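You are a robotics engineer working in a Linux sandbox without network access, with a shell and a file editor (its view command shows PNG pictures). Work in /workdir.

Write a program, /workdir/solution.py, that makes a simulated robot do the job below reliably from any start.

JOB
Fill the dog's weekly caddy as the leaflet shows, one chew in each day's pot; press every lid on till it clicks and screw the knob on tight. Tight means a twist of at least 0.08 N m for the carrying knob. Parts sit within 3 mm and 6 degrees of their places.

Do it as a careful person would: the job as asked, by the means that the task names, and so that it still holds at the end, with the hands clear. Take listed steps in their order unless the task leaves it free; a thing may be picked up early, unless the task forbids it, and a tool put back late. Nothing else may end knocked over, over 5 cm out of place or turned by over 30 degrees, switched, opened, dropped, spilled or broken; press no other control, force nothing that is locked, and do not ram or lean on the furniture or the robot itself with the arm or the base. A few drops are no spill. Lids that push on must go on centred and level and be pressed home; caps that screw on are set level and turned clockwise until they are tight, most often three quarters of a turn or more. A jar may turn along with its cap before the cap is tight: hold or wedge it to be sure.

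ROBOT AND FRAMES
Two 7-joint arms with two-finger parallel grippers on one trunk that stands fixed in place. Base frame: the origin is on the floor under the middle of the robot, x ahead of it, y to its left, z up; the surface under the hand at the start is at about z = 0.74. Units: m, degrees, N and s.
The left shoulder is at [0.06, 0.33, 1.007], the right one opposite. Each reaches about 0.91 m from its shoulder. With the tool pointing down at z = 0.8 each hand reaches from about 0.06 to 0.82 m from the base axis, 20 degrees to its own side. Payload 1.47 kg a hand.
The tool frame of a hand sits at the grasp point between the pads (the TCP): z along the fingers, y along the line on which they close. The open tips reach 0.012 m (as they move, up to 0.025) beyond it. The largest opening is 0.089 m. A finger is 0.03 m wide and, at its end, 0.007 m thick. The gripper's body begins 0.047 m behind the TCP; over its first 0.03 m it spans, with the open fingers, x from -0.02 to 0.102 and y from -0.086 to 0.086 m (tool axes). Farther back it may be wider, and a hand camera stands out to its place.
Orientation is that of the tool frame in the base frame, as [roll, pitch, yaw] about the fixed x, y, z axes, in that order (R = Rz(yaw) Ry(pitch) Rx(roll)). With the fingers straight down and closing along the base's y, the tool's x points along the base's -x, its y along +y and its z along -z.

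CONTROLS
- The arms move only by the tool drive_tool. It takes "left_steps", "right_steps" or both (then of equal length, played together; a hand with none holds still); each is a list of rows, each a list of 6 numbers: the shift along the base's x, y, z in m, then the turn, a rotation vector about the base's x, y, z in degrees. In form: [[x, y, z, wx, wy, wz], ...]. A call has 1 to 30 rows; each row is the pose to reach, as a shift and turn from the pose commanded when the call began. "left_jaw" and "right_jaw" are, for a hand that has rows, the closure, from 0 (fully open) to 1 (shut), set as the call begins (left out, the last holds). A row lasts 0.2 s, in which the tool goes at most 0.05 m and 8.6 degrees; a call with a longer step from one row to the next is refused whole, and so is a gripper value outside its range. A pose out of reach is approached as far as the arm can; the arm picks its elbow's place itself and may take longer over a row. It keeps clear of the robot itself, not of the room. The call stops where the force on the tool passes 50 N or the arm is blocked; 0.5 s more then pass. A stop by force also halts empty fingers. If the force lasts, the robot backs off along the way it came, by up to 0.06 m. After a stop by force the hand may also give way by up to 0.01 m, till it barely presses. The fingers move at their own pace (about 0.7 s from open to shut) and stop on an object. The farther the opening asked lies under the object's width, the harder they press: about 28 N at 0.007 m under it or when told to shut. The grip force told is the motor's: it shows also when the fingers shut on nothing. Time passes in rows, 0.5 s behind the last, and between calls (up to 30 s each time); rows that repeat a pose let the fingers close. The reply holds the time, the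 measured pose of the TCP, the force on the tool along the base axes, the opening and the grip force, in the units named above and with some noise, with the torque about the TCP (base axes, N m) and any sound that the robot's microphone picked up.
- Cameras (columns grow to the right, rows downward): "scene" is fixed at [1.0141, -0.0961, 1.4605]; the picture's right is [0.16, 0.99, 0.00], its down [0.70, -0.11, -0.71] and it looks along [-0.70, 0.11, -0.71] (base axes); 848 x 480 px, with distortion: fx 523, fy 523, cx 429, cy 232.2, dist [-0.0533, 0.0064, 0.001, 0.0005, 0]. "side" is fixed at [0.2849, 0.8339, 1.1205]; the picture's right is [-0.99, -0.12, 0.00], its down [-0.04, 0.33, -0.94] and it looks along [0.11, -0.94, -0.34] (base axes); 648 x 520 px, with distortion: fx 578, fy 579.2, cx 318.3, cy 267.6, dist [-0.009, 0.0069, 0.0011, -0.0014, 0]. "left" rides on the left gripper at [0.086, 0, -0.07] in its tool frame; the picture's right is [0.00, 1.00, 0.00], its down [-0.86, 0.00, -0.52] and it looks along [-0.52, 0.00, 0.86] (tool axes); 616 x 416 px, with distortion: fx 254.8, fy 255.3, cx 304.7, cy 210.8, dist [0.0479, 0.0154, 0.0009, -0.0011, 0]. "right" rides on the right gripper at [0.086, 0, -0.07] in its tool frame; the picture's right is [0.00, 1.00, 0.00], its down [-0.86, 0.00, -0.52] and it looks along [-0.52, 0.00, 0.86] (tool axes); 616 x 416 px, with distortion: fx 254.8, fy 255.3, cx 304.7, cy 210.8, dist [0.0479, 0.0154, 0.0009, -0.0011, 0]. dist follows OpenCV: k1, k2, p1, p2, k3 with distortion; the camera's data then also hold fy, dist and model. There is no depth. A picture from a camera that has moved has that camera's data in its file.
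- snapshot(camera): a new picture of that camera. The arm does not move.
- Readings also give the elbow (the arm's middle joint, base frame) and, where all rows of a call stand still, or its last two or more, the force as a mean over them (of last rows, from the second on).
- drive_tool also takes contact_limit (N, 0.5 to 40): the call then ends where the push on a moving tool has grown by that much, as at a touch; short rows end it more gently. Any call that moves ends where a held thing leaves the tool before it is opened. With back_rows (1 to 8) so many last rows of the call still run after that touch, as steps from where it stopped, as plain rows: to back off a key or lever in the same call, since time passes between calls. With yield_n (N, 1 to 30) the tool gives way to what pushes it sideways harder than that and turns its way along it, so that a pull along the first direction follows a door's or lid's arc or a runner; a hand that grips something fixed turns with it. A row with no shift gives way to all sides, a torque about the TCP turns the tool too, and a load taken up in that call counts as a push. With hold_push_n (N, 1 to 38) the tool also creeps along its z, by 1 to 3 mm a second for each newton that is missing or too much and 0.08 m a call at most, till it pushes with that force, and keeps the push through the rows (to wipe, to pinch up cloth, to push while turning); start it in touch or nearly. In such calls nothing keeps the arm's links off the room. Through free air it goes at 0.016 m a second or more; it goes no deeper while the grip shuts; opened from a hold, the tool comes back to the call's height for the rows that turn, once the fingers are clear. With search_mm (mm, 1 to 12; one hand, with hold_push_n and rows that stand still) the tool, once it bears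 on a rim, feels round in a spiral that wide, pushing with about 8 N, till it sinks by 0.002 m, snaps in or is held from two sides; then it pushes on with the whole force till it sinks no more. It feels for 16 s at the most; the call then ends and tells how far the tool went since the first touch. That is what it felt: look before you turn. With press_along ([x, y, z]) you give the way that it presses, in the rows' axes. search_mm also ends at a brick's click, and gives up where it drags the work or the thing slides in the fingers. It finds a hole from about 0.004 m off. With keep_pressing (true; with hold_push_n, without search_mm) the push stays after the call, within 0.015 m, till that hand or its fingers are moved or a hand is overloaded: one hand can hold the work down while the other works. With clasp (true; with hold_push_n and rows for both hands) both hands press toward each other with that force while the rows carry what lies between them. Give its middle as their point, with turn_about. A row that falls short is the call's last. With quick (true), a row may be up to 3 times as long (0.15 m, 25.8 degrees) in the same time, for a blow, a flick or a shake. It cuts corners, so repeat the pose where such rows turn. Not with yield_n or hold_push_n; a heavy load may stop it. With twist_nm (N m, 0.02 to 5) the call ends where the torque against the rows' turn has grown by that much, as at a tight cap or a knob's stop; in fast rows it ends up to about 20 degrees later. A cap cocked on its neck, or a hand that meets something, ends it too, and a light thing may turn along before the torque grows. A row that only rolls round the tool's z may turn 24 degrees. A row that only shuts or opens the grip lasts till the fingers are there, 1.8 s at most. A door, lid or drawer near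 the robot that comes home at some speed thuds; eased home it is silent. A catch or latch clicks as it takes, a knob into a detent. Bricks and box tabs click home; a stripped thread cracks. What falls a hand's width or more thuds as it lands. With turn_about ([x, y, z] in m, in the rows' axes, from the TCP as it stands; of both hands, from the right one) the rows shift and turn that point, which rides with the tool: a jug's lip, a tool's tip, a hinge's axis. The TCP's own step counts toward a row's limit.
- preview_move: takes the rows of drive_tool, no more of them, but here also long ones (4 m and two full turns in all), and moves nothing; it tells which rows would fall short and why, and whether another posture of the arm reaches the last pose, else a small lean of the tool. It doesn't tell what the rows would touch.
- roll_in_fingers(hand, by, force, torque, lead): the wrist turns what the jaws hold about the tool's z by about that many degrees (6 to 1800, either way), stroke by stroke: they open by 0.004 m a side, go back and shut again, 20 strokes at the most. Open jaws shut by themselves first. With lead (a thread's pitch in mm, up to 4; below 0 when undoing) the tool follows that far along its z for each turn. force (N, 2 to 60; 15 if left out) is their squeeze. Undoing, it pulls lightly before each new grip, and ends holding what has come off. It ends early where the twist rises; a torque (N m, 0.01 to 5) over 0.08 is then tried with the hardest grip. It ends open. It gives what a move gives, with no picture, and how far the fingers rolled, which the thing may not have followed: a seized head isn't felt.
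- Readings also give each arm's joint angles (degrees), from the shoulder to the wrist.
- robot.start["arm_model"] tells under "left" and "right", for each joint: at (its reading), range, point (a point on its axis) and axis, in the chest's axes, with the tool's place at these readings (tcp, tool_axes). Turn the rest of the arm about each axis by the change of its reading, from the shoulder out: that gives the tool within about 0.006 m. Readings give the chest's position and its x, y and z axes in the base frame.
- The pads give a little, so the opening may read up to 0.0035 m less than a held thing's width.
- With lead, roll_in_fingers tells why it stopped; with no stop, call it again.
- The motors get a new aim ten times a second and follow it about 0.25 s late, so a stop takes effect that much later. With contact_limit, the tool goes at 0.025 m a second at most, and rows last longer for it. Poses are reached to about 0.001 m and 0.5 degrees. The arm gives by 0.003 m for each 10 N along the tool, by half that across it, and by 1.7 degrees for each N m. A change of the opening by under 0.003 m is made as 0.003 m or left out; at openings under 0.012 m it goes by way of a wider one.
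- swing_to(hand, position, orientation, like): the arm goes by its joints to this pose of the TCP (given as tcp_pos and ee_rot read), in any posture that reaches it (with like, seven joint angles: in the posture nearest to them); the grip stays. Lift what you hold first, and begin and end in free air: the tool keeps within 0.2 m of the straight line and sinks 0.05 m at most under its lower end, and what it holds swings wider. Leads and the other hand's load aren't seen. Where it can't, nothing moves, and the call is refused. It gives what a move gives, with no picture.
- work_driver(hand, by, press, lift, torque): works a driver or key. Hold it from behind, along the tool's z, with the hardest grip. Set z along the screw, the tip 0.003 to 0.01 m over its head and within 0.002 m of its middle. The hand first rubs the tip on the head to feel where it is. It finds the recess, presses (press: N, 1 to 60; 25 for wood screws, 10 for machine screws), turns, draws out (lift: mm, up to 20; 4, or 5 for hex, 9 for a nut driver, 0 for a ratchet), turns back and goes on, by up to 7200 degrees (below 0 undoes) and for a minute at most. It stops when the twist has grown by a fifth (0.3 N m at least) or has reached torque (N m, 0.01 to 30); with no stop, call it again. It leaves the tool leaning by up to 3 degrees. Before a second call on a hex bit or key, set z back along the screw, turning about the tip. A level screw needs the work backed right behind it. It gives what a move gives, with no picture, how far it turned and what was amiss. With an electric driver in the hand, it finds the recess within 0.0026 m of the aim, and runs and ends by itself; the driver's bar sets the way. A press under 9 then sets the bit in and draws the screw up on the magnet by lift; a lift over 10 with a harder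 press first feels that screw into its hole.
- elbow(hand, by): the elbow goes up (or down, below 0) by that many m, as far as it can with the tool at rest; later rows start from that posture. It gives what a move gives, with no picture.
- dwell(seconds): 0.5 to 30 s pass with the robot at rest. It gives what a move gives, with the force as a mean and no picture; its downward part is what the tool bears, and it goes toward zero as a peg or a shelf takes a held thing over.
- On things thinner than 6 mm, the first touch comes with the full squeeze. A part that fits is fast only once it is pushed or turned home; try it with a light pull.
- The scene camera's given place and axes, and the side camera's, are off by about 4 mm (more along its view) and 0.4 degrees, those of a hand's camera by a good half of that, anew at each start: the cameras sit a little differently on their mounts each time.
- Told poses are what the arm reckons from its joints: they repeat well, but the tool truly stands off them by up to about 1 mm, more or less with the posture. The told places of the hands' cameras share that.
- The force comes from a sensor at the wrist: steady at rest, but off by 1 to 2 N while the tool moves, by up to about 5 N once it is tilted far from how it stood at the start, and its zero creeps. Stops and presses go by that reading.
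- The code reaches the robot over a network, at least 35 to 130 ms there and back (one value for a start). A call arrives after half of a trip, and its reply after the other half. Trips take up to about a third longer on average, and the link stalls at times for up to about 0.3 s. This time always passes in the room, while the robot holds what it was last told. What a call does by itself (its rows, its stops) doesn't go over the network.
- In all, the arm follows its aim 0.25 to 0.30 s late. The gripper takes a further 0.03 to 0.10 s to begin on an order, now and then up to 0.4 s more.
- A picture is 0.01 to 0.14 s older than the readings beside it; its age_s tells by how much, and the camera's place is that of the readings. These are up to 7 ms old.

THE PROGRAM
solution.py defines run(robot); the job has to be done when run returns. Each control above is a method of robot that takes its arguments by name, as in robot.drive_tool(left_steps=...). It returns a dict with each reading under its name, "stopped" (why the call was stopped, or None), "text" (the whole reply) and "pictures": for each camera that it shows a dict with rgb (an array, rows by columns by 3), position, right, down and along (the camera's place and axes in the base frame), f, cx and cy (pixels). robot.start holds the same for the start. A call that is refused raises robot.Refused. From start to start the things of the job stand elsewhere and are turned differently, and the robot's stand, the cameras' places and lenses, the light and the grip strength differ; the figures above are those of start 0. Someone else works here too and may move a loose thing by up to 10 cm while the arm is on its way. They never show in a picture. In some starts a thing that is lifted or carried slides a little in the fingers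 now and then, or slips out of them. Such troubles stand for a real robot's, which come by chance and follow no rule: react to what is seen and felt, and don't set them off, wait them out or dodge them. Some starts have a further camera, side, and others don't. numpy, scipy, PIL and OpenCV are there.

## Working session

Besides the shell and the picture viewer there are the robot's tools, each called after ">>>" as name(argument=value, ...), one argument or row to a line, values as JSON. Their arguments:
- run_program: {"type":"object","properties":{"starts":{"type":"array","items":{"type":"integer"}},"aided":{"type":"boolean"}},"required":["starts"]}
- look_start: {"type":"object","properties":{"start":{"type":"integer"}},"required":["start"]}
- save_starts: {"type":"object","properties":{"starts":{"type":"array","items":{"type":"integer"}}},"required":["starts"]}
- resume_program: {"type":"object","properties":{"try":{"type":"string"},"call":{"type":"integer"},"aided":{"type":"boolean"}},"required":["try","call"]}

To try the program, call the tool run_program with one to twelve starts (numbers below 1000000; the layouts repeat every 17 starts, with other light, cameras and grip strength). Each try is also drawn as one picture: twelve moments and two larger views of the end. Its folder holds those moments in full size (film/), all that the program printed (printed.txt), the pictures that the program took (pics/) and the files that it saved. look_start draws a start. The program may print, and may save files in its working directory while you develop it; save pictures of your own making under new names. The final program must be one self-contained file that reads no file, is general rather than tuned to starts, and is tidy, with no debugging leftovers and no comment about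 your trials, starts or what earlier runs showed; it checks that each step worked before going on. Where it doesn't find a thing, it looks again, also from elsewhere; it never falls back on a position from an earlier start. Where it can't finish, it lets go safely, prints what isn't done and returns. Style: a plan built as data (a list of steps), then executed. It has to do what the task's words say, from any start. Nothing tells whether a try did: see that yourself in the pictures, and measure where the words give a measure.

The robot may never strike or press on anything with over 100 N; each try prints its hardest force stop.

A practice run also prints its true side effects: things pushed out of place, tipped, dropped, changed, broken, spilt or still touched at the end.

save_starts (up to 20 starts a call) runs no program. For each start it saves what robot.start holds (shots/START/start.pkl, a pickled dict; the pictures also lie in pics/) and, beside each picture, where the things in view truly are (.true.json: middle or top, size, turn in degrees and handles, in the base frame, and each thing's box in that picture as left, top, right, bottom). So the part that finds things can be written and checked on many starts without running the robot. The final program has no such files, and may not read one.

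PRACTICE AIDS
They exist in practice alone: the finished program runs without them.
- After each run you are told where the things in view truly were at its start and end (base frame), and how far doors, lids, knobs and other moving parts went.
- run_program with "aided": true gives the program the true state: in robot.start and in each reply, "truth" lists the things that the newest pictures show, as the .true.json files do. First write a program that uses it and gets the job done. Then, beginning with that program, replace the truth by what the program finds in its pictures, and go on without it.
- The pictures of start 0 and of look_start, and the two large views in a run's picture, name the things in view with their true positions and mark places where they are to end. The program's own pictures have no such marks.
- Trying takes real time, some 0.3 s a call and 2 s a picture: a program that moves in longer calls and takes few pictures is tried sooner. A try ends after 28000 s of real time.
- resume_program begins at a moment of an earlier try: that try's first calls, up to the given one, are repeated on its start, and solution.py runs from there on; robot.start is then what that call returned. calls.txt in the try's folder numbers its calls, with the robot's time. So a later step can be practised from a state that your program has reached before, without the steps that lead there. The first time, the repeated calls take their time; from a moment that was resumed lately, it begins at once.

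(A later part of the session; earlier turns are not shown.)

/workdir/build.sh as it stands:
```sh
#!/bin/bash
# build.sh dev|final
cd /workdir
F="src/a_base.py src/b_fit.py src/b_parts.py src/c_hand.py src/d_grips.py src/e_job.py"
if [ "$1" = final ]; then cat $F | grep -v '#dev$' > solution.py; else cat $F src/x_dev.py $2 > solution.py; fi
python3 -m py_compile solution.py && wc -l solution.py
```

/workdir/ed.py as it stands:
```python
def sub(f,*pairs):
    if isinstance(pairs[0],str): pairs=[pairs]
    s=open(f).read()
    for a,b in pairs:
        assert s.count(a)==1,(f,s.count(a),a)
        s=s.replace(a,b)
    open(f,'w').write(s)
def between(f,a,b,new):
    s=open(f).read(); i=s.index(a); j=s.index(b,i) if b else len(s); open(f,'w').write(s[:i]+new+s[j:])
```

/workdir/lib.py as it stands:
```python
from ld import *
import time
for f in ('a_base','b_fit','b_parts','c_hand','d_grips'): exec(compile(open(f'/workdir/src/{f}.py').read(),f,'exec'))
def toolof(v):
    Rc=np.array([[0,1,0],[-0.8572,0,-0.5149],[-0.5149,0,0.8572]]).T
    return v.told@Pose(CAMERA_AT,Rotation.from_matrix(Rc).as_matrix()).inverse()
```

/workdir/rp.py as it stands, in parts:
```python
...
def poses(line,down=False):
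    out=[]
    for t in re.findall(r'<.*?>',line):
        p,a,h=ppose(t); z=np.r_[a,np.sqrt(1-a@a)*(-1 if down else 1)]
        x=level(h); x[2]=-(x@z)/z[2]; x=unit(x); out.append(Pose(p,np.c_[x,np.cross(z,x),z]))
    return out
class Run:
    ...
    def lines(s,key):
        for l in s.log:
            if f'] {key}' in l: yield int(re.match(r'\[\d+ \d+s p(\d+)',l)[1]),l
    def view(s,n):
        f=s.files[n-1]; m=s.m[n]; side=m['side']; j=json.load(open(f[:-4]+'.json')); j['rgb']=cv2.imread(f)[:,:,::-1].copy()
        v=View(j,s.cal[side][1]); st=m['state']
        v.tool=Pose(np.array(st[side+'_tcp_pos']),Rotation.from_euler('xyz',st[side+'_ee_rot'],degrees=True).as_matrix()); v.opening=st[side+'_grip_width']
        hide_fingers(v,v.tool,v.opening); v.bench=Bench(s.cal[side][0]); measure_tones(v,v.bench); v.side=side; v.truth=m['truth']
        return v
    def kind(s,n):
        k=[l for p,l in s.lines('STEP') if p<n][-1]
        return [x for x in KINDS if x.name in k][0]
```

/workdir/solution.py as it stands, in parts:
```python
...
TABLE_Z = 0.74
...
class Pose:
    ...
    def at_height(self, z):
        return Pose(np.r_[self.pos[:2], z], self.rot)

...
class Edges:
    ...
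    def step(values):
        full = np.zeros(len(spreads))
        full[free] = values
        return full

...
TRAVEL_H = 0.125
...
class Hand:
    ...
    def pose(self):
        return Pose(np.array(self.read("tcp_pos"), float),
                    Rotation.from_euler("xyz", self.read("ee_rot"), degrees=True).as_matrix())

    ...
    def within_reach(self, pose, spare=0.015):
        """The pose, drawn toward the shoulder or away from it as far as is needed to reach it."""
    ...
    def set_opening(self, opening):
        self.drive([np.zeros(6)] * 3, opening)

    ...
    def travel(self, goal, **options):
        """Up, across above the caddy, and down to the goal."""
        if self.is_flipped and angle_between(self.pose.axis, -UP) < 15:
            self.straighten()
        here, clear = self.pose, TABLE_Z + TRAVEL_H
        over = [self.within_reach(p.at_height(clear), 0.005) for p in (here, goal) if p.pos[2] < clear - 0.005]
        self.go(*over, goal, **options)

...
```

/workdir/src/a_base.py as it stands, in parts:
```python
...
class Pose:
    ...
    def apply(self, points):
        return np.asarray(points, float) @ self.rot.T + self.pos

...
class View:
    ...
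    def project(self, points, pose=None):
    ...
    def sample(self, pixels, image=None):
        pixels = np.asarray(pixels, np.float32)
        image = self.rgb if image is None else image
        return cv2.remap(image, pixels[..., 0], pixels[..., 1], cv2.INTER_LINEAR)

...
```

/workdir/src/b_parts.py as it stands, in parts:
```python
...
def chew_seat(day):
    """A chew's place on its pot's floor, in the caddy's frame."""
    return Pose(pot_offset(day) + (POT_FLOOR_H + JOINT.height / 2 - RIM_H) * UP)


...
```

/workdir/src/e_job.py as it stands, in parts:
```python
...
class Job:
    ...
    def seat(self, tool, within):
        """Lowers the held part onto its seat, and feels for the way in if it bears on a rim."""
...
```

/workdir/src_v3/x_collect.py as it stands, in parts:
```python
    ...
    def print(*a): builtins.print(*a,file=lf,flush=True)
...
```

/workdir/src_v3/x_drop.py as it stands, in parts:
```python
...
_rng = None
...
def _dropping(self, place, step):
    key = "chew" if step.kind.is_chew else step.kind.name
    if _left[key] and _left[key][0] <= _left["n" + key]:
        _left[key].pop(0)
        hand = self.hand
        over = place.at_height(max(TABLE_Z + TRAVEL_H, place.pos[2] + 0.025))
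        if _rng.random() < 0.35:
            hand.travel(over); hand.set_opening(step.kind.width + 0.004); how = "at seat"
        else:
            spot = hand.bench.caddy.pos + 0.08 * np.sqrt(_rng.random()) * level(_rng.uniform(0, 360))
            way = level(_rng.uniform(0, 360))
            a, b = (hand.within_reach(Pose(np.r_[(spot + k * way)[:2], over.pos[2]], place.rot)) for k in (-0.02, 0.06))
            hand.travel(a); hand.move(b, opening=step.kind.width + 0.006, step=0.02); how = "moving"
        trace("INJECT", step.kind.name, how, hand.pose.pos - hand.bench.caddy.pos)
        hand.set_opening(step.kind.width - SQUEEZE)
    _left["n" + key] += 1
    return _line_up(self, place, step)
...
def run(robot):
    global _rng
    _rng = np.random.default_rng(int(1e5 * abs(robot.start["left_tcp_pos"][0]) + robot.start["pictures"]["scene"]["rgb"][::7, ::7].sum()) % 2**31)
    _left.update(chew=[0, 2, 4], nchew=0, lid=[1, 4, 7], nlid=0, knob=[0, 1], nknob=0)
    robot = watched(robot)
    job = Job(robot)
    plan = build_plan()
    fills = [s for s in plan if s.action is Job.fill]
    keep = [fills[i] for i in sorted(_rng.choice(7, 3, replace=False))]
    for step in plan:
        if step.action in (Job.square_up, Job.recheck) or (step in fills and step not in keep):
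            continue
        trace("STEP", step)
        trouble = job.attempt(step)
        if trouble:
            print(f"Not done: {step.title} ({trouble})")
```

>>> run_program(
  starts=[200,201,202,203,204,205,206,207,208,209,210,211],
)

```text
start 200: the program ran to its end; ended at 798 s after 373 calls; force stops 0; side effects: none; picture: runs/017_start200/film.png
truly, at the start (base frame, m): joint chew middle [0.542, 0.226, 0.748], turned 17.0 degrees; probiotic chew middle [0.428, -0.118, 0.76], turned 55.0 degrees; salmon chew middle [0.643, 0.053, 0.76], turned 170.0 degrees; joint chew middle [0.682, -0.003, 0.76], turned 35.0 degrees; probiotic chew middle [0.47, -0.171, 0.76], turned 53.0 degrees; joint chew middle [0.42, 0.089, 0.76], turned 120.0 degrees; salmon chew middle [0.598, 0.13, 0.76], turned -132.0 degrees; window lid middle [0.399, -0.212, 0.758], turned 34.0 degrees; window lid middle [0.413, -0.355, 0.758], turned -79.0 degrees; window lid middle [0.452, -0.278, 0.758], turned -88.0 degrees; window lid middle [0.494, -0.423, 0.758], turned -32.0 degrees; window lid middle [0.71, -0.305, 0.758], turned -63.0 degrees; window lid middle [0.636, -0.263, 0.758], turned -165.0 degrees; window lid middle [0.382, -0.29, 0.753], turned -91.0 degrees; carrying knob middle [0.43, 0.169, 0.767], turned -94.0 degrees; chew caddy parts board middle [0.555, -0.12, 0.75], turned -90.0 degrees
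truly, at the end (base frame, m): joint chew middle [0.607, -0.181, 0.778], turned -2.0 degrees; probiotic chew middle [0.652, -0.149, 0.778], turned -2.0 degrees; salmon chew middle [0.612, -0.057, 0.778], turned 178.0 degrees; joint chew middle [0.654, -0.093, 0.778], turned 0.0 degrees; probiotic chew middle [0.557, -0.068, 0.778], turned 88.0 degrees; joint chew middle [0.531, -0.117, 0.778], turned 89.0 degrees; salmon chew middle [0.554, -0.167, 0.778], turned 178.0 degrees; window lid middle [0.611, -0.057, 0.791], turned 33.0 degrees; window lid middle [0.652, -0.148, 0.791], turned -91.0 degrees; window lid middle [0.557, -0.068, 0.791], turned -67.0 degrees; window lid middle [0.607, -0.182, 0.791], turned -6.0 degrees; window lid middle [0.653, -0.093, 0.791], turned -99.0 degrees; window lid middle [0.531, -0.117, 0.791], turned -152.0 degrees; window lid middle [0.554, -0.168, 0.791], turned -131.0 degrees; carrying knob middle [0.595, -0.119, 0.819], turned -110.0 degrees

start 201: the program ran to its end; ended at 803 s after 394 calls; force stops 0; side effects: none; picture: runs/017_start201/film.png
truly, at the start (base frame, m): joint chew middle [0.373, 0.051, 0.748], turned -52.0 degrees; probiotic chew middle [0.575, 0.257, 0.76], turned -52.0 degrees; salmon chew middle [0.602, 0.31, 0.76], turned -99.0 degrees; joint chew middle [0.66, 0.235, 0.76], turned 74.0 degrees; probiotic chew middle [0.514, 0.367, 0.748], turned -29.0 degrees; joint chew middle [0.409, 0.215, 0.76], turned -150.0 degrees; salmon chew middle [0.441, 0.025, 0.76], turned -111.0 degrees; window lid middle [0.412, -0.224, 0.758], turned 170.0 degrees; window lid middle [0.529, -0.158, 0.758], turned 2.0 degrees; window lid middle [0.678, -0.099, 0.758], turned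 97.0 degrees; window lid middle [0.486, -0.241, 0.758], turned 96.0 degrees; window lid middle [0.682, -0.173, 0.758], turned -61.0 degrees; window lid middle [0.592, -0.286, 0.758], turned -170.0 degrees; window lid middle [0.597, -0.188, 0.758], turned -84.0 degrees; carrying knob middle [0.415, -0.083, 0.767], turned -127.0 degrees; chew caddy parts board middle [0.555, 0.03, 0.75], turned -90.0 degrees
truly, at the end (base frame, m): joint chew middle [0.608, -0.031, 0.778], turned -1.0 degrees; probiotic chew middle [0.555, 0.081, 0.778], turned -92.0 degrees; salmon chew middle [0.553, -0.019, 0.778], turned -1.0 degrees; joint chew middle [0.532, 0.033, 0.778], turned 89.0 degrees; probiotic chew middle [0.651, 0.002, 0.778], turned -142.0 degrees; joint chew middle [0.652, 0.056, 0.778], turned 178.0 degrees; salmon chew middle [0.61, 0.092, 0.778], turned -91.0 degrees; window lid middle [0.607, -0.033, 0.791], turned -177.0 degrees; window lid middle [0.555, 0.081, 0.791], turned 9.0 degrees; window lid middle [0.53, 0.031, 0.791], turned 110.0 degrees; window lid middle [0.651, 0.001, 0.791], turned 114.0 degrees; window lid middle [0.652, 0.056, 0.791], turned -53.0 degrees; window lid middle [0.553, -0.02, 0.791], turned -136.0 degrees; window lid middle [0.61, 0.092, 0.791], turned -69.0 degrees; carrying knob middle [0.594, 0.03, 0.819], turned -129.0 degrees

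start 202: the program ran to its end; ended at 839 s after 413 calls; force stops 0; side effects: none; picture: runs/017_start202/film.png
truly, at the start (base frame, m): joint chew middle [0.402, -0.21, 0.76], turned 131.0 degrees; probiotic chew middle [0.552, 0.106, 0.76], turned -105.0 degrees; salmon chew middle [0.346, 0.105, 0.76], turned -2.0 degrees; joint chew middle [0.533, 0.07, 0.76], turned -24.0 degrees; probiotic chew middle [0.492, 0.152, 0.76], turned -120.0 degrees; joint chew middle [0.6, 0.043, 0.76], turned -66.0 degrees; salmon chew middle [0.56, 0.145, 0.76], turned 135.0 degrees; window lid middle [0.644, -0.261, 0.758], turned 55.0 degrees; window lid middle [0.373, -0.132, 0.758], turned 120.0 degrees; window lid middle [0.436, -0.287, 0.758], turned -28.0 degrees; window lid middle [0.641, -0.404, 0.758], turned -151.0 degrees; window lid middle [0.335, -0.346, 0.754], turned -92.0 degrees; window lid middle [0.51, -0.451, 0.754], turned 110.0 degrees; window lid middle [0.355, -0.435, 0.755], turned 114.0 degrees; carrying knob middle [0.416, -0.352, 0.767], turned 75.0 degrees; weekly chew caddy middle [0.545, -0.12, 0.783], turned -90.0 degrees
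truly, at the end (base frame, m): joint chew middle [0.481, -0.118, 0.778], turned 88.0 degrees; probiotic chew middle [0.506, -0.069, 0.778], turned -91.0 degrees; salmon chew middle [0.504, -0.169, 0.778], turned -1.0 degrees; joint chew middle [0.557, -0.183, 0.778], turned -92.0 degrees; probiotic chew middle [0.601, -0.149, 0.778], turned 178.0 degrees; joint chew middle [0.602, -0.094, 0.778], turned -92.0 degrees; salmon chew middle [0.561, -0.058, 0.778], turned 88.0 degrees; window lid middle [0.506, -0.069, 0.791], turned -42.0 degrees; window lid middle [0.48, -0.118, 0.791], turned 103.0 degrees; window lid middle [0.56, -0.058, 0.791], turned -73.0 degrees; window lid middle [0.603, -0.094, 0.791], turned -82.0 degrees; window lid middle [0.557, -0.183, 0.791], turned -68.0 degrees; window lid middle [0.503, -0.169, 0.791], turned 142.0 degrees; window lid middle [0.601, -0.15, 0.791], turned 141.0 degrees; carrying knob middle [0.544, -0.12, 0.819], turned 104.0 degrees

start 203: the program ran to its end; ended at 786 s after 382 calls; force stops 0; side effects: none; picture: runs/017_start203/film.png
truly, at the start (base frame, m): joint chew middle [0.405, -0.05, 0.76], turned 102.0 degrees; probiotic chew middle [0.577, 0.317, 0.76], turned 160.0 degrees; salmon chew middle [0.415, 0.079, 0.76], turned -82.0 degrees; joint chew middle [0.421, 0.176, 0.76], turned 0.0 degrees; probiotic chew middle [0.424, 0.336, 0.76], turned -1.0 degrees; joint chew middle [0.457, 0.32, 0.76], turned 119.0 degrees; salmon chew middle [0.44, 0.252, 0.76], turned -39.0 degrees; window lid middle [0.473, -0.105, 0.758], turned 123.0 degrees; window lid middle [0.478, -0.256, 0.758], turned -12.0 degrees; window lid middle [0.552, -0.121, 0.758], turned -89.0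 degrees; window lid middle [0.391, -0.224, 0.757], turned 156.0 degrees; window lid middle [0.691, -0.176, 0.758], turned 129.0 degrees; window lid middle [0.576, -0.299, 0.754], turned 145.0 degrees; window lid middle [0.542, -0.203, 0.758], turned -179.0 degrees; carrying knob middle [0.568, 0.224, 0.767], turned 94.0 degrees; weekly chew caddy middle [0.595, 0.03, 0.783], turned -90.0 degrees
truly, at the end (base frame, m): joint chew middle [0.532, 0.029, 0.778], turned 92.0 degrees; probiotic chew middle [0.555, 0.079, 0.778], turned -178.0 degrees; salmon chew middle [0.609, 0.092, 0.778], turned -90.0 degrees; joint chew middle [0.653, 0.059, 0.778], turned 2.0 degrees; probiotic chew middle [0.655, 0.004, 0.778], turned 1.0 degrees; joint chew middle [0.613, -0.032, 0.778], turned 93.0 degrees; salmon chew middle [0.558, -0.022, 0.778], turned -89.0 degrees; window lid middle [0.555, 0.079, 0.791], turned 133.0 degrees; window lid middle [0.654, 0.004, 0.791], turned 8.0 degrees; window lid middle [0.532, 0.028, 0.791], turned -72.0 degrees; window lid middle [0.612, -0.032, 0.791], turned 174.0 degrees; window lid middle [0.609, 0.093, 0.791], turned 162.0 degrees; window lid middle [0.557, -0.021, 0.791], turned -169.0 degrees; window lid middle [0.653, 0.059, 0.791], turned -167.0 degrees; carrying knob middle [0.596, 0.03, 0.819], turned 78.0 degrees

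start 204: the program ran to its end; ended at 789 s after 379 calls; force stops 0; side effects: none; picture: runs/017_start204/film.png
truly, at the start (base frame, m): joint chew middle [0.369, -0.041, 0.76], turned -76.0 degrees; probiotic chew middle [0.355, 0.233, 0.76], turned 16.0 degrees; salmon chew middle [0.459, 0.323, 0.76], turned 117.0 degrees; joint chew middle [0.369, 0.194, 0.76], turned -116.0 degrees; probiotic chew middle [0.552, 0.197, 0.76], turned 98.0 degrees; joint chew middle [0.342, 0.332, 0.76], turned 69.0 degrees; salmon chew middle [0.28, -0.008, 0.749], turned 96.0 degrees; window lid middle [0.297, -0.267, 0.758], turned -113.0 degrees; window lid middle [0.48, -0.285, 0.758], turned 24.0 degrees; window lid middle [0.289, 0.048, 0.755], turned -92.0 degrees; window lid middle [0.366, -0.267, 0.758], turned -177.0 degrees; window lid middle [0.563, -0.188, 0.758], turned 177.0 degrees; window lid middle [0.446, -0.139, 0.758], turned 102.0 degrees; window lid middle [0.288, -0.099, 0.755], turned -133.0 degrees; carrying knob middle [0.522, 0.253, 0.767], turned 82.0 degrees; weekly chew caddy middle [0.495, 0.03, 0.783], turned -90.0 degrees
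truly, at the end (base frame, m): joint chew middle [0.433, 0.027, 0.778], turned -89.0 degrees; probiotic chew middle [0.554, 0.003, 0.778], turned 1.0 degrees; salmon chew middle [0.509, 0.093, 0.778], turned 93.0 degrees; joint chew middle [0.553, 0.059, 0.778], turned -88.0 degrees; probiotic chew middle [0.455, 0.077, 0.778], turned 91.0 degrees; joint chew middle [0.512, -0.032, 0.778], turned 92.0 degrees; salmon chew middle [0.458, -0.021, 0.778], turned 92.0 degrees; window lid middle [0.553, 0.059, 0.791], turned -93.0 degrees; window lid middle [0.455, 0.078, 0.791], turned 64.0 degrees; window lid middle [0.512, -0.032, 0.791], turned -79.0 degrees; window lid middle [0.508, 0.092, 0.791], turned -144.0 degrees; window lid middle [0.458, -0.022, 0.791], turned -160.0 degrees; window lid middle [0.432, 0.028, 0.791], turned 119.0 degrees; window lid middle [0.555, 0.004, 0.791], turned -102.0 degrees; carrying knob middle [0.496, 0.03, 0.819], turned 54.0 degrees

start 205: the program ran to its end; ended at 768 s after 397 calls; force stops 0; side effects: none; picture: runs/017_start205/film.png
truly, at the start (base frame, m): joint chew middle [0.424, 0.219, 0.76], turned -15.0 degrees; probiotic chew middle [0.336, 0.278, 0.748], turned 10.0 degrees; salmon chew middle [0.287, 0.232, 0.76], turned -88.0 degrees; joint chew middle [0.297, -0.191, 0.76], turned 83.0 degrees; probiotic chew middle [0.254, 0.121, 0.76], turned 87.0 degrees; joint chew middle [0.332, 0.133, 0.76], turned -22.0 degrees; salmon chew middle [0.326, 0.086, 0.76], turned -174.0 degrees; window lid middle [0.236, 0.063, 0.755], turned 37.0 degrees; window lid middle [0.43, -0.31, 0.758], turned 90.0 degrees; window lid middle [0.295, -0.268, 0.758], turned 125.0 degrees;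 window lid middle [0.416, -0.393, 0.757], turned -19.0 degrees; window lid middle [0.492, -0.375, 0.758], turned 2.0 degrees; window lid middle [0.302, -0.366, 0.758], turned 8.0 degrees; window lid middle [0.301, -0.113, 0.758], turned 108.0 degrees; carrying knob middle [0.459, 0.163, 0.767], turned 123.0 degrees; weekly chew caddy middle [0.445, -0.07, 0.783], turned -90.0 degrees
truly, at the end (base frame, m): joint chew middle [0.458, -0.132, 0.778], turned 0.0 degrees; probiotic chew middle [0.502, -0.098, 0.778], turned 39.0 degrees; salmon chew middle [0.404, -0.118, 0.778], turned -91.0 degrees; joint chew middle [0.381, -0.068, 0.778], turned 90.0 degrees; probiotic chew middle [0.405, -0.019, 0.778], turned 90.0 degrees; joint chew middle [0.502, -0.043, 0.778], turned -1.0 degrees; salmon chew middle [0.459, -0.006, 0.778], turned -180.0 degrees; window lid middle [0.458, -0.131, 0.791], turned 77.0 degrees; window lid middle [0.405, -0.018, 0.791], turned 107.0 degrees; window lid middle [0.501, -0.097, 0.791], turned 129.0 degrees; window lid middle [0.404, -0.118, 0.791], turned 42.0 degrees; window lid middle [0.459, -0.007, 0.791], turned 48.0 degrees; window lid middle [0.38, -0.068, 0.791], turned 123.0 degrees; carrying knob middle [0.444, -0.069, 0.819], turned 92.0 degrees

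start 206: the program ran to its end; ended at 809 s after 419 calls; force stops 0; side effects: none; picture: runs/017_start206/film.png
truly, at the start (base frame, m): joint chew middle [0.363, 0.135, 0.76], turned 66.0 degrees; probiotic chew middle [0.306, 0.049, 0.76], turned -70.0 degrees; salmon chew middle [0.308, -0.006, 0.76], turned 28.0 degrees; joint chew middle [0.324, 0.166, 0.76], turned 158.0 degrees; probiotic chew middle [0.395, 0.238, 0.76], turned 143.0 degrees; joint chew middle [0.486, 0.252, 0.76], turned 21.0 degrees; salmon chew middle [0.442, 0.112, 0.76], turned -35.0 degrees; window lid middle [0.462, -0.336, 0.758], turned -144.0 degrees; window lid middle [0.397, -0.262, 0.758], turned -115.0 degrees; window lid middle [0.607, -0.244, 0.758], turned -76.0 degrees; window lid middle [0.534, -0.328, 0.758], turned 19.0 degrees; window lid middle [0.288, -0.218, 0.755], turned 86.0 degrees; window lid middle [0.333, -0.097, 0.758], turned -83.0 degrees; window lid middle [0.553, 0.192, 0.758], turned 111.0 degrees; carrying knob middle [0.36, 0.401, 0.756], turned 170.0 degrees; weekly chew caddy middle [0.495, -0.02, 0.783], turned -90.0 degrees
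truly, at the end (base frame, m): joint chew middle [0.432, -0.017, 0.778], turned 87.0 degrees; probiotic chew middle [0.458, 0.033, 0.778], turned -2.0 degrees; salmon chew middle [0.454, -0.067, 0.778], turned 88.0 degrees; joint chew middle [0.555, 0.006, 0.778], turned 178.0 degrees; probiotic chew middle [0.552, -0.049, 0.778], turned 177.0 degrees; joint chew middle [0.508, -0.082, 0.778], turned -2.0 degrees; salmon chew middle [0.512, 0.043, 0.778], turned -4.0 degrees; window lid middle [0.552, -0.049, 0.791], turned -111.0 degrees; window lid middle [0.512, 0.043, 0.791], turned -100.0 degrees; window lid middle [0.457, 0.032, 0.791], turned 171.0 degrees; window lid middle [0.554, 0.007, 0.791], turned 71.0 degrees; window lid middle [0.508, -0.082, 0.791], turned 88.0 degrees; window lid middle [0.432, -0.017, 0.791], turned -85.0 degrees; window lid middle [0.454, -0.068, 0.791], turned 70.0 degrees; carrying knob middle [0.496, -0.019, 0.819], turned 142.0 degrees

start 207: the program ran to its end; ended at 784 s after 390 calls; force stops 0; side effects: none; picture: runs/017_start207/film.png
truly, at the start (base frame, m): joint chew middle [0.35, -0.069, 0.76], turned -167.0 degrees; probiotic chew middle [0.396, 0.181, 0.76], turned -179.0 degrees; salmon chew middle [0.313, 0.066, 0.76], turned -23.0 degrees; joint chew middle [0.299, -0.066, 0.76], turned 154.0 degrees; probiotic chew middle [0.281, -0.224, 0.748], turned -68.0 degrees; joint chew middle [0.495, 0.141, 0.76], turned -109.0 degrees; salmon chew middle [0.325, 0.116, 0.76], turned 168.0 degrees; window lid middle [0.525, -0.262, 0.758], turned 75.0 degrees; window lid middle [0.584, -0.38, 0.758], turned 40.0 degrees; window lid middle [0.299, -0.126, 0.758], turned 3.0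 degrees; window lid middle [0.347, -0.243, 0.758], turned -47.0 degrees; window lid middle [0.355, -0.446, 0.756], turned -15.0 degrees; window lid middle [0.426, -0.452, 0.754], turned -158.0 degrees; window lid middle [0.549, 0.024, 0.758], turned 41.0 degrees; carrying knob middle [0.373, -0.331, 0.767], turned 27.0 degrees; weekly chew caddy middle [0.495, -0.12, 0.783], turned -90.0 degrees
truly, at the end (base frame, m): joint chew middle [0.43, -0.12, 0.778], turned 180.0 degrees; probiotic chew middle [0.454, -0.071, 0.778], turned 179.0 degrees; salmon chew middle [0.509, -0.058, 0.778], turned 0.0 degrees; joint chew middle [0.552, -0.093, 0.778], turned 89.0 degrees; probiotic chew middle [0.551, -0.148, 0.778], turned -90.0 degrees; joint chew middle [0.508, -0.183, 0.778], turned -91.0 degrees; salmon chew middle [0.455, -0.17, 0.778], turned -180.0 degrees; window lid middle [0.454, -0.071, 0.791], turned 38.0 degrees; window lid middle [0.552, -0.149, 0.791], turned 29.0 degrees; window lid middle [0.552, -0.093, 0.791], turned -17.0 degrees; window lid middle [0.509, -0.058, 0.791], turned -31.0 degrees; window lid middle [0.454, -0.171, 0.791], turned 22.0 degrees; window lid middle [0.508, -0.183, 0.791], turned -87.0 degrees; window lid middle [0.43, -0.121, 0.791], turned 25.0 degrees; carrying knob middle [0.494, -0.121, 0.819], turned 57.0 degrees

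start 208: the program ran to its end; ended at 823 s after 407 calls; force stops 0; side effects: none; picture: runs/017_start208/film.png
truly, at the start (base frame, m): joint chew middle [0.424, 0.334, 0.76], turned -168.0 degrees; probiotic chew middle [0.648, 0.16, 0.76], turned -102.0 degrees; salmon chew middle [0.421, 0.101, 0.76], turned 130.0 degrees; joint chew middle [0.459, -0.078, 0.76], turned 21.0 degrees; probiotic chew middle [0.45, 0.002, 0.76], turned 66.0 degrees; joint chew middle [0.551, 0.377, 0.748], turned -87.0 degrees; salmon chew middle [0.424, 0.228, 0.76], turned 164.0 degrees; window lid middle [0.525, -0.211, 0.758], turned -38.0 degrees; window lid middle [0.425, -0.179, 0.758], turned 134.0 degrees; window lid middle [0.675, -0.18, 0.758], turned -85.0 degrees; window lid middle [0.392, -0.272, 0.755], turned 31.0 degrees; window lid middle [0.387, -0.023, 0.755], turned -162.0 degrees; window lid middle [0.596, -0.122, 0.758], turned -94.0 degrees; window lid middle [0.616, -0.285, 0.758], turned -76.0 degrees; carrying knob middle [0.381, 0.051, 0.755], turned 58.0 degrees; chew caddy parts board middle [0.555, 0.03, 0.75], turned -90.0 degrees
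truly, at the end (base frame, m): joint chew middle [0.609, -0.033, 0.778], turned -178.0 degrees; probiotic chew middle [0.556, 0.08, 0.778], turned -91.0 degrees; salmon chew middle [0.611, 0.092, 0.778], turned 179.0 degrees; joint chew middle [0.532, 0.031, 0.778], turned 0.0 degrees; probiotic chew middle [0.653, 0.001, 0.778], turned 89.0 degrees; joint chew middle [0.653, 0.057, 0.778], turned -140.0 degrees; salmon chew middle [0.555, -0.02, 0.778], turned 179.0 degrees; window lid middle [0.556, 0.08, 0.791], turned -16.0 degrees; window lid middle [0.61, 0.092, 0.791], turned 150.0 degrees; window lid middle [0.531, 0.03, 0.791], turned -71.0 degrees; window lid middle [0.555, -0.02, 0.791], turned -14.0 degrees; window lid middle [0.609, -0.033, 0.791], turned -180.0 degrees; window lid middle [0.653, 0.057, 0.791], turned -93.0 degrees; window lid middle [0.652, 0.001, 0.791], turned -58.0 degrees; carrying knob middle [0.595, 0.03, 0.819], turned 53.0 degrees

start 209: the program ran to its end; ended at 837 s after 412 calls; force stops 0; side effects: none; picture: runs/017_start209/film.png
truly, at the start (base frame, m): joint chew middle [0.517, 0.082, 0.76], turned 44.0 degrees; probiotic chew middle [0.449, 0.063, 0.76], turned -36.0 degrees; salmon chew middle [0.575, 0.015, 0.76], turned 60.0 degrees; joint chew middle [0.296, -0.22, 0.76], turned -48.0 degrees; probiotic chew middle [0.325, 0.155, 0.76], turned -117.0 degrees; joint chew middle [0.393, 0.198, 0.76], turned -119.0 degrees; salmon chew middle [0.337, 0.084, 0.76], turned 12.0 degrees; window lid middle [0.291, -0.056, 0.757], turned -26.0 degrees; window lid middle [0.505, -0.444, 0.757], turned -26.0 degrees; window lid middle [0.587, -0.35, 0.758], turned -159.0 degrees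; window lid middle [0.433, -0.317, 0.758], turned 37.0 degrees; window lid middle [0.38, -0.421, 0.758], turned -46.0 degrees; window lid middle [0.29, -0.325, 0.756], turned 109.0 degrees; window lid middle [0.505, -0.277, 0.758], turned 0.0 degrees; carrying knob middle [0.327, -0.133, 0.767], turned -175.0 degrees; weekly chew caddy middle [0.495, -0.12, 0.783], turned -90.0 degrees
truly, at the end (base frame, m): joint chew middle [0.552, -0.093, 0.778], turned 89.0 degrees; probiotic chew middle [0.455, -0.07, 0.778], turned -1.0 degrees; salmon chew middle [0.509, -0.058, 0.778], turned 90.0 degrees; joint chew middle [0.43, -0.119, 0.778], turned -91.0 degrees; probiotic chew middle [0.551, -0.148, 0.778], turned -91.0 degrees; joint chew middle [0.508, -0.182, 0.778], turned -90.0 degrees; salmon chew middle [0.454, -0.17, 0.778], turned 0.0 degrees; window lid middle [0.552, -0.093, 0.791], turned -72.0 degrees; window lid middle [0.552, -0.148, 0.791], turned -41.0 degrees; window lid middle [0.454, -0.17, 0.791], turned -108.0 degrees; window lid middle [0.455, -0.07, 0.791], turned 48.0 degrees; window lid middle [0.509, -0.058, 0.791], turned 1.0 degrees; window lid middle [0.508, -0.183, 0.791], turned 82.0 degrees; window lid middle [0.43, -0.119, 0.791], turned 15.0 degrees; carrying knob middle [0.494, -0.12, 0.819], turned 169.0 degrees

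start 210: the program ran to its end; ended at 816 s after 393 calls; force stops 0; side effects: none; picture: runs/017_start210/film.png
truly, at the start (base frame, m): joint chew middle [0.413, -0.135, 0.748], turned -82.0 degrees; probiotic chew middle [0.593, 0.326, 0.748], turned 86.0 degrees; salmon chew middle [0.457, -0.023, 0.76], turned -4.0 degrees; joint chew middle [0.635, 0.241, 0.76], turned -71.0 degrees; probiotic chew middle [0.61, 0.201, 0.76], turned -155.0 degrees; joint chew middle [0.561, 0.26, 0.76], turned 75.0 degrees; salmon chew middle [0.49, 0.009, 0.76], turned 155.0 degrees; window lid middle [0.452, -0.242, 0.758], turned -29.0 degrees; window lid middle [0.745, -0.193, 0.758], turned 53.0 degrees; window lid middle [0.633, -0.184, 0.758], turned 36.0 degrees; window lid middle [0.569, -0.265, 0.758], turned 143.0 degrees; window lid middle [0.478, -0.329, 0.758], turned 23.0 degrees; window lid middle [0.706, -0.292, 0.758], turned 117.0 degrees; window lid middle [0.491, -0.162, 0.758], turned 179.0 degrees; carrying knob middle [0.507, 0.082, 0.767], turned -84.0 degrees; chew caddy parts board middle [0.605, -0.02, 0.75], turned -90.0 degrees
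truly, at the end (base frame, m): joint chew middle [0.662, -0.083, 0.778], turned -89.0 degrees; probiotic chew middle [0.704, -0.047, 0.778], turned 42.0 degrees; salmon chew middle [0.606, -0.072, 0.778], turned 2.0 degrees; joint chew middle [0.581, -0.023, 0.778], turned -90.0 degrees; probiotic chew middle [0.604, 0.028, 0.778], turned -178.0 degrees; joint chew middle [0.701, 0.009, 0.778], turned -139.0 degrees; salmon chew middle [0.657, 0.041, 0.778], turned -179.0 degrees; window lid middle [0.702, 0.009, 0.791], turned 28.0 degrees; window lid middle [0.606, -0.071, 0.791], turned 45.0 degrees; window lid middle [0.581, -0.022, 0.791], turned 52.0 degrees; window lid middle [0.703, -0.046, 0.791], turned 91.0 degrees; window lid middle [0.661, -0.082, 0.791], turned 37.0 degrees; window lid middle [0.658, 0.043, 0.791], turned 150.0 degrees; window lid middle [0.604, 0.029, 0.791], turned -171.0 degrees; carrying knob middle [0.645, -0.02, 0.819], turned -83.0 degrees

start 211: the program ran to its end; ended at 776 s after 385 calls; force stops 0; side effects: none; picture: runs/017_start211/film.png
truly, at the start (base frame, m): joint chew middle [0.431, 0.093, 0.76], turned 5.0 degrees; probiotic chew middle [0.605, 0.133, 0.76], turned 55.0 degrees; salmon chew middle [0.396, -0.067, 0.76], turned -98.0 degrees; joint chew middle [0.6, 0.086, 0.76], turned -171.0 degrees; probiotic chew middle [0.579, 0.185, 0.76], turned -162.0 degrees; joint chew middle [0.447, -0.165, 0.76], turned 96.0 degrees; salmon chew middle [0.517, 0.163, 0.76], turned 93.0 degrees; window lid middle [0.691, -0.272, 0.758], turned -97.0 degrees; window lid middle [0.677, -0.367, 0.758], turned -11.0 degrees; window lid middle [0.653, 0.02, 0.758], turned -121.0 degrees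; window lid middle [0.383, -0.206, 0.754], turned -90.0 degrees; window lid middle [0.606, -0.273, 0.758], turned 120.0 degrees; window lid middle [0.467, -0.426, 0.758], turned 94.0 degrees; window lid middle [0.414, -0.353, 0.758], turned 6.0 degrees; carrying knob middle [0.437, 0.03, 0.767], turned 146.0 degrees; chew caddy parts board middle [0.555, -0.12, 0.75], turned -90.0 degrees
truly, at the end (base frame, m): joint chew middle [0.608, -0.181, 0.778], turned 0.0 degrees; probiotic chew middle [0.555, -0.069, 0.778], turned 89.0 degrees; salmon chew middle [0.608, -0.057, 0.778], turned -91.0 degrees; joint chew middle [0.652, -0.091, 0.778], turned 179.0 degrees; probiotic chew middle [0.651, -0.147, 0.778], turned 179.0 degrees; joint chew middle [0.53, -0.118, 0.778], turned 88.0 degrees; salmon chew middle [0.554, -0.167, 0.778], turned 90.0 degrees; window lid middle [0.609, -0.057, 0.791], turned 115.0 degrees; window lid middle [0.652, -0.092, 0.791], turned 14.0 degrees; window lid middle [0.53, -0.118, 0.791], turned -136.0 degrees; window lid middle [0.554, -0.168, 0.791], turned -159.0 degrees; window lid middle [0.555, -0.068, 0.791], turned 98.0 degrees; window lid middle [0.607, -0.181, 0.791], turned 122.0 degrees; window lid middle [0.651, -0.147, 0.791], turned 25.0 degrees; carrying knob middle [0.594, -0.119, 0.819], turned 115.0 degrees
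```

```bash
cd /workdir; for s in $(seq 200 211); do d=runs/017_start$s; echo "$s snaps $(grep -c 'RESULT.*snap' $d/log.txt) $(grep 'RESULT knob' $d/log.txt | cut -d']' -f2) printed:[$(cat $d/printed.txt | head -3)]"; grep SETBACK $d/log.txt | cut -c1-170; grep -E "NOTE" $d/log.txt | grep -vE "None snap|twist" | cut -c1-150 | head -5; done; cat > t23.py <<'E'
import sys
from rp import *
ims=[]
for run,day in [a.split(':') for a in sys.argv[1:]]:
    r=Run(run); n,l=[(n,l) for n,l in r.lines('INPOT') if f'INPOT {day}' in l][-1]; v=r.view(n); print(run,l[:200])
    c=poses([x for m,x in r.lines('refit') if m==n][-1])[0]; seat=c@chew_seat(day)
    g=np.moveaxis(np.mgrid[-60:61,-60:61],0,-1)*0.0004
    im=v.sample(v.project(seat.apply(np.dstack([g,np.full(g.shape[:2],0.0055)])))).astype(np.uint8)[:,:,::-1]
    im=cv2.resize(im,None,fx=2,fy=2); cv2.putText(im,run[-3:]+day,(3,14),0,0.5,(0,255,255),1); ims.append(im)
cv2.imwrite('v/a.png',np.hstack(ims))
E
python3 t23.py 017_start201:Fri 017_start205:Fri 017_start208:Thu 017_start210:Fri 017_start210:Thu
```

```text
200 snaps 7  RESULT knob 0.32 0.0001178 printed:[]
[219 380s p52] NOTE drive_tool stopped in row 4 (right hand): the held thing left the tool; the commanded pose is now the measured one None
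201 snaps 7  RESULT knob 0.36 0.0001178 printed:[]
[229 383s p54] NOTE drive_tool stopped in row 4 (right hand): the held thing left the tool; the commanded pose is now the measured one None
[245 413s p58] NOTE drive_tool stopped in row 3 (right hand): it sank and bears again, or is held from two sides; the commanded pose is now the measur
[253 425s p58] NOTE drive_tool stopped in row 4 (right hand): the held thing left the tool; the commanded pose is now the measured one None
[275 460s p62] NOTE drive_tool stopped in row 5 (right hand): the held thing left the tool; the commanded pose is now the measured one None
[318 525s p70] NOTE drive_tool stopped in row 5 (right hand): the held thing left the tool; the commanded pose is now the measured one None
202 snaps 7  RESULT knob 0.24 -0.0003822 printed:[]
[238 416s p55] NOTE drive_tool stopped in row 4 (right hand): the held thing left the tool; the commanded pose is now the measured one None
[302 522s p67] NOTE drive_tool stopped in row 3 (right hand): the held thing left the tool; the commanded pose is now the measured one None
203 snaps 7  RESULT knob 0.33 -0.0001822 printed:[]
[196 333s p48] NOTE drive_tool stopped in row 4 (right hand): the held thing left the tool; the commanded pose is now the measured one None
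[239 398s p56] NOTE drive_tool stopped in row 5 (right hand): the held thing left the tool; the commanded pose is now the measured one None
[261 431s p60] NOTE drive_tool stopped in row 5 (right hand): the held thing left the tool; the commanded pose is now the measured one None
[283 465s p64] NOTE drive_tool stopped in row 5 (right hand): the held thing left the tool; the commanded pose is now the measured one None
204 snaps 7  RESULT knob 0.28 0.0001178 printed:[]
[255 445s p58] NOTE drive_tool stopped in row 5 (right hand): the held thing left the tool; the commanded pose is now the measured one None
[276 480s p62] NOTE drive_tool stopped in row 4 (right hand): the held thing left the tool; the commanded pose is now the measured one None
205 snaps 7  RESULT knob 0.22 -0.0006822 printed:[]
[212 343s p53] SETBACK press a lid on the Tue pot Setback('the lid has moved')
[232 376s p56] NOTE drive_tool stopped in row 3 (right hand): the held thing left the tool; the commanded pose is now the measured one None
[296 470s p68] NOTE drive_tool stopped in row 4 (right hand): the held thing left the tool; the commanded pose is now the measured one None
[320 512s p73] NOTE drive_tool stopped in row 4 (left hand): the held thing left the tool; the commanded pose is now the measured one None
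206 snaps 7  RESULT knob 0.26 -0.0001822 printed:[]
[274 437s p64] SETBACK press a lid on the Fri pot Setback('the lid has slid in the fingers')
[218 352s p52] NOTE drive_tool stopped in row 5 (right hand): the held thing left the tool; the commanded pose is now the measured one None
[261 418s p60] NOTE drive_tool stopped in row 4 (right hand): the held thing left the tool; the commanded pose is now the measured one None
[352 565s p77] NOTE drive_tool stopped in row 4 (left hand): the held thing left the tool; the commanded pose is now the measured one None
207 snaps 7  RESULT knob 0.3 -8.218e-05 printed:[]
[335 537s p75] NOTE drive_tool stopped in row 3 (right hand): it sank and bears again, or is held from two sides; the commanded pose is now the measur
208 snaps 7  RESULT knob 0.19 0.0002178 printed:[]
[61 124s p17] SETBACK put a joint chew in the Thu pot Setback('the fingers missed the joint chew')
[66 130s p19] SETBACK put a joint chew in the Thu pot Setback('the joint chew is no longer where it was')
[241 408s p60] NOTE drive_tool stopped in row 4 (right hand): the held thing left the tool; the commanded pose is now the measured one None
[264 445s p64] NOTE drive_tool stopped in row 5 (right hand): the held thing left the tool; the commanded pose is now the measured one None
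[285 479s p68] NOTE drive_tool stopped in row 5 (right hand): the held thing left the tool; the commanded pose is now the measured one None
[306 511s p72] NOTE drive_tool stopped in row 4 (right hand): the held thing left the tool; the commanded pose is now the measured one None
209 snaps 7  RESULT knob 0.21 0.001318 printed:[]
[215 358s p53] SETBACK press a lid on the Tue pot Setback('the lid has moved')
[208 349s p50] NOTE drive_tool stopped in row 4 (right hand): the held thing left the tool; the commanded pose is now the measured one None
[235 391s p56] NOTE drive_tool stopped in row 4 (right hand): the held thing left the tool; the commanded pose is now the measured one None
[257 425s p60] NOTE drive_tool stopped in row 4 (right hand): the held thing left the tool; the commanded pose is now the measured one None
[275 462s p64] NOTE drive_tool stopped in row 3 (right hand): it sank and bears again, or is held from two sides; the commanded pose is now the measur
[283 474s p64] NOTE drive_tool stopped in row 4 (right hand): the held thing left the tool; the commanded pose is now the measured one None
210 snaps 7  RESULT knob 0.23 -0.0007822 printed:[]
[233 393s p56] SETBACK press a lid on the Wed pot Setback('the fingers missed the lid')
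[323 542s p73] SETBACK press a lid on the Sun pot Setback('the lid is no longer where it was')
[200 343s p49] NOTE drive_tool stopped in row 4 (right hand): the held thing left the tool; the commanded pose is now the measured one None
[222 376s p53] NOTE drive_tool stopped in row 4 (right hand): the held thing left the tool; the commanded pose is now the measured one None
[342 570s p76] NOTE drive_tool stopped in row 5 (right hand): the held thing left the tool; the commanded pose is now the measured one None
211 snaps 7  RESULT knob 0.25 -0.0006822 printed:[]
[224 385s p53] NOTE drive_tool stopped in row 5 (right hand): the held thing left the tool; the commanded pose is now the measured one None
017_start201 [278 463s p63] INPOT Fri [0.8, 0.4, 0.0] 0.5776 0.9411 true None
017_start205 [278 442s p65] INPOT Fri [0.5, -0.6, 0.0] -0.2023 0.9416 true None
017_start208 [267 448s p65] INPOT Thu [0.1, -0.3, 0.0] 0.3402 0.8844 true None
017_start210 [278 469s p64] INPOT Fri [0.6, 0.1, 0.0] -0.1634 0.9406 true None
017_start210 [256 431s p60] INPOT Thu [-1.0, 0.9, 0.0] 0.8344 0.8986 true None
```

View /workdir/v/a.png

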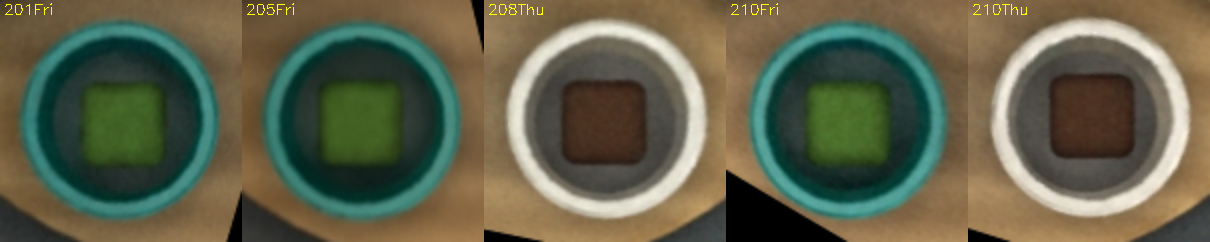

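View /workdir/runs/017_start210/film.png

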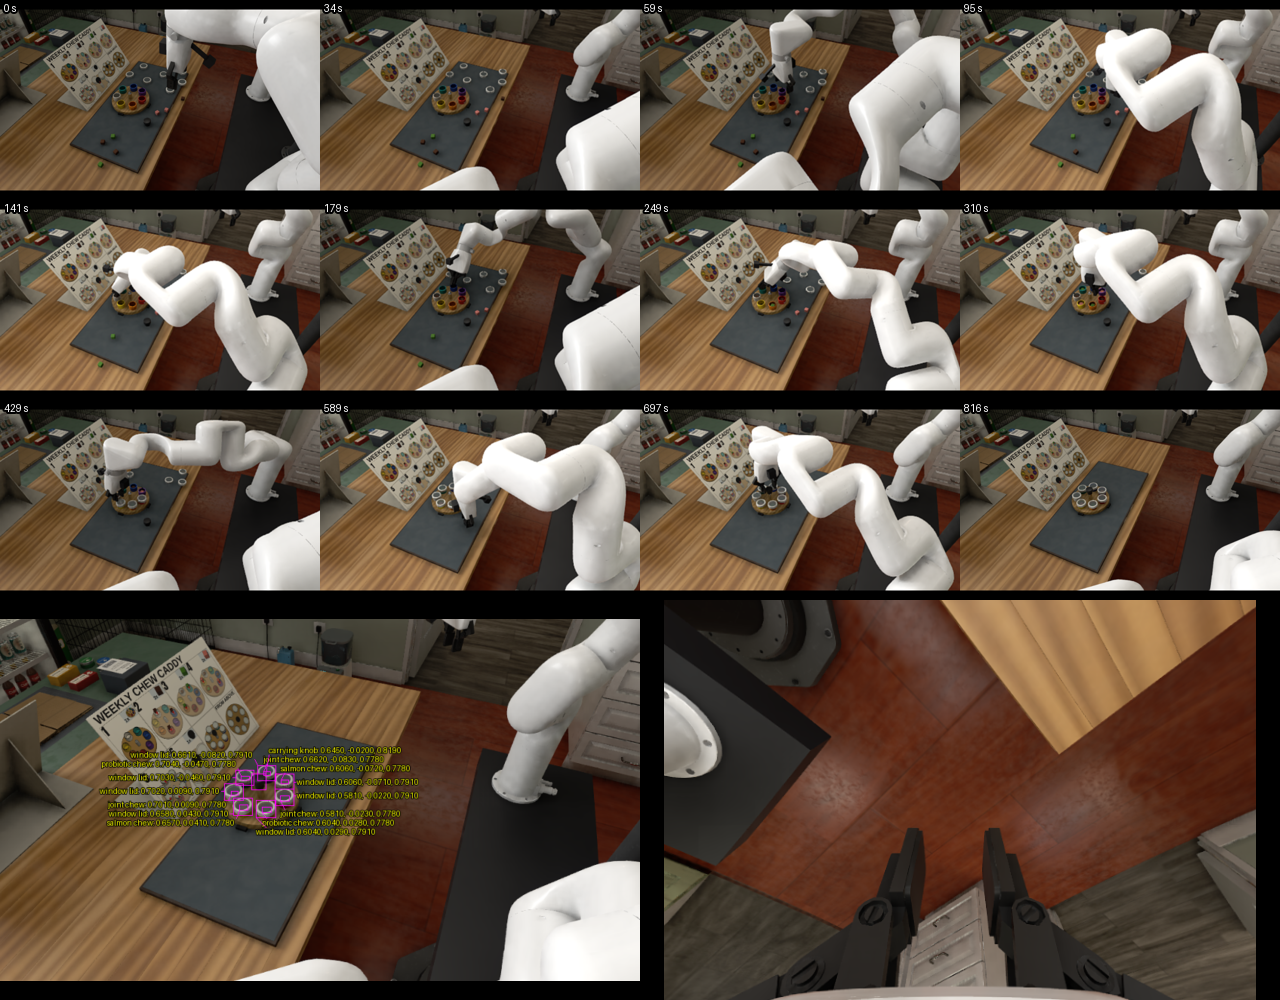

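```bash
cd /workdir; cp -r src src_v4; ls runs/017_start210 runs/017_start210/film; for s in 208 209; do grep -E "twist|rolled|laid" runs/017_start$s/log.txt | tail -14 | cut -c1-150; done
```

```text
runs/017_start210:
calls.txt
film
film.png
log.txt
meta.pkl
pics
printed.txt
replies.txt
solution.py

runs/017_start210/film:
00_0s.png
01_34s.png
02_59s.png
03_95s.png
04_141s.png
05_179s.png
06_249s.png
07_310s.png
08_429s.png
09_589s.png
10_697s.png
11_816s.png
[385 788s p83] rolled <[595.1, 30.7, 847.3] ax[-0.4, -0.0] h-149.3> 309 the twist at the wrist rose to the torque asked for [0.12 0.06 -0.01] 0.049
[390 798s p83] twist 0 0.08 <[595.4, 30.5, 846.9] ax[-0.3, -0.0] h9.2> [-2 1.7 1.5]
[391 800s p83] twist 1 0.07 <[595.5, 30.4, 846.9] ax[-0.2, 0.1] h7.6> [-0.5 2.2 0.9]
[392 801s p83] twist 2 0.09 <[595.5, 30.3, 846.9] ax[-0.2, 0.1] h6.3> [-0.5 2.1 0.9]
[393 802s p83] twist 3 0.1 <[595.6, 30.1, 846.9] ax[-0.1, 0.1] h4.8> [0 2.2 0.6]
[394 804s p83] twist 4 0.11 <[595.6, 30.1, 846.9] ax[-0.1, 0.1] h3.2> [0.7 0.2 0.6]
[395 805s p83] twist 5 0.13 <[595.6, 30.1, 846.9] ax[-0.0, 0.1] h1.6> [0.9 -0.1 0.3]
[396 806s p83] twist 6 0.12 <[595.5, 30.1, 846.9] ax[-0.0, 0.1] h0.3> [0.4 -0.6 0.5]
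[397 808s p83] twist 7 0.11 <[595.5, 30.1, 846.9] ax[0.0, 0.1] h-1.3> [0.1 -0.5 0.3]
[398 809s p83] twist 8 0.12 <[595.5, 30.1, 846.9] ax[0.0, 0.1] h-2.7> [0.1 -0.6 0.7]
[399 810s p83] twist 9 0.12 <[595.5, 30.1, 846.9] ax[0.0, 0.1] h-4.3> [0 -0.5 0.4]
[400 811s p83] twist 10 0.14 <[595.5, 30.1, 846.9] ax[0.0, 0.1] h-5.8> [0 -1 0.6]
[401 813s p83] twist 11 0.19 <[595.6, 30.1, 847.0] ax[0.0, 0.1] h-7.0> [0.4 -0.5 0.5]
[405 818s p83] laid <[595.5, 29.4, 859.0] ax[0.0, 0.0] h-14.3> [-0.1, -0.0, 0.2] [-0.4 -0.1 1.3] [25.2 33.8 5.3 88.3 -3.5 58 17.1]
[391 804s p81] rolled <[495.0, -119.3, 846.4] ax[0.2, 0.4] h-75.2> 290 the twist at the wrist rose to the torque asked for [-0.05 -0.02 0] 0.0504
[395 814s p81] twist 0 0.1 <[495.2, -118.4, 847.1] ax[0.0, 0.1] h64.5> [0.1 0.2 -0.2]
[396 815s p81] twist 1 0.08 <[495.3, -118.4, 847.1] ax[0.0, 0.1] h63.2> [-0.1 0.2 -0.3]
[397 816s p81] twist 2 0.11 <[495.3, -118.4, 847.1] ax[0.0, 0.1] h61.8> [-0.1 0.2 -0.2]
[398 817s p81] twist 3 0.11 <[495.3, -118.4, 847.1] ax[0.0, 0.1] h60.1> [-0.1 0.3 -0.2]
[399 818s p81] twist 4 0.13 <[495.2, -118.5, 847.1] ax[0.1, 0.1] h58.6> [-0.4 0.2 0.1]
[400 820s p81] twist 5 0.12 <[495.2, -118.5, 847.1] ax[0.1, 0.1] h57.3> [-0.1 0.5 -0.3]
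[401 821s p81] twist 6 0.13 <[495.2, -118.5, 847.1] ax[0.1, 0.1] h55.7> [0.2 0.3 -0.2]
[402 822s p81] twist 7 0.14 <[495.2, -118.5, 847.1] ax[0.1, 0.1] h54.2> [-0.2 0.2 -0.3]
[403 823s p81] twist 8 0.15 <[495.2, -118.5, 847.1] ax[0.1, 0.1] h52.7> [0 0.1 -0.4]
[404 825s p81] twist 9 0.15 <[495.2, -118.5, 847.1] ax[-0.0, 0.1] h51.2> [-0.3 0.3 -0.1]
[405 826s p81] twist 10 0.16 <[495.2, -118.5, 847.1] ax[-0.0, 0.1] h49.6> [-0.1 0.3 -0.4]
[406 827s p81] twist 11 0.21 <[495.2, -118.5, 847.1] ax[-0.0, 0.1] h48.4> [-0.1 0.3 -0.1]
[410 832s p81] laid <[494.5, -118.7, 859.0] ax[0.0, 0.0] h40.9> [0.5, -0.1, 1.3] [-0.5 0 0.5] [11.4 10.9 14.9 122.7 -3.6 46.8 -12.5]
```

```bash
cd /workdir && python3 - <<'E'
from ed import *
f='src/x_drop.py'
sub(f,('''        if _rng.random() < 0.35:
''','''        draw = _rng.random()
        if draw < 0.3:
            hand.travel(hand.within_reach(hand.pose.at_height(TABLE_Z + TRAVEL_H), 0.005)); hand.set_opening(step.kind.width + 0.004); how = "at lift"
        elif draw < 0.55:
'''),
('chew=[0, 2, 4], nchew=0, lid=[1, 4, 7], nlid=0, knob=[0, 1], nknob=0','chew=[0, 2], nchew=0, lid=[2, 6], nlid=0, knob=[0, 1], nknob=0'))
E
./build.sh dev src/x_drop.py
```

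```text
1781 solution.py
```

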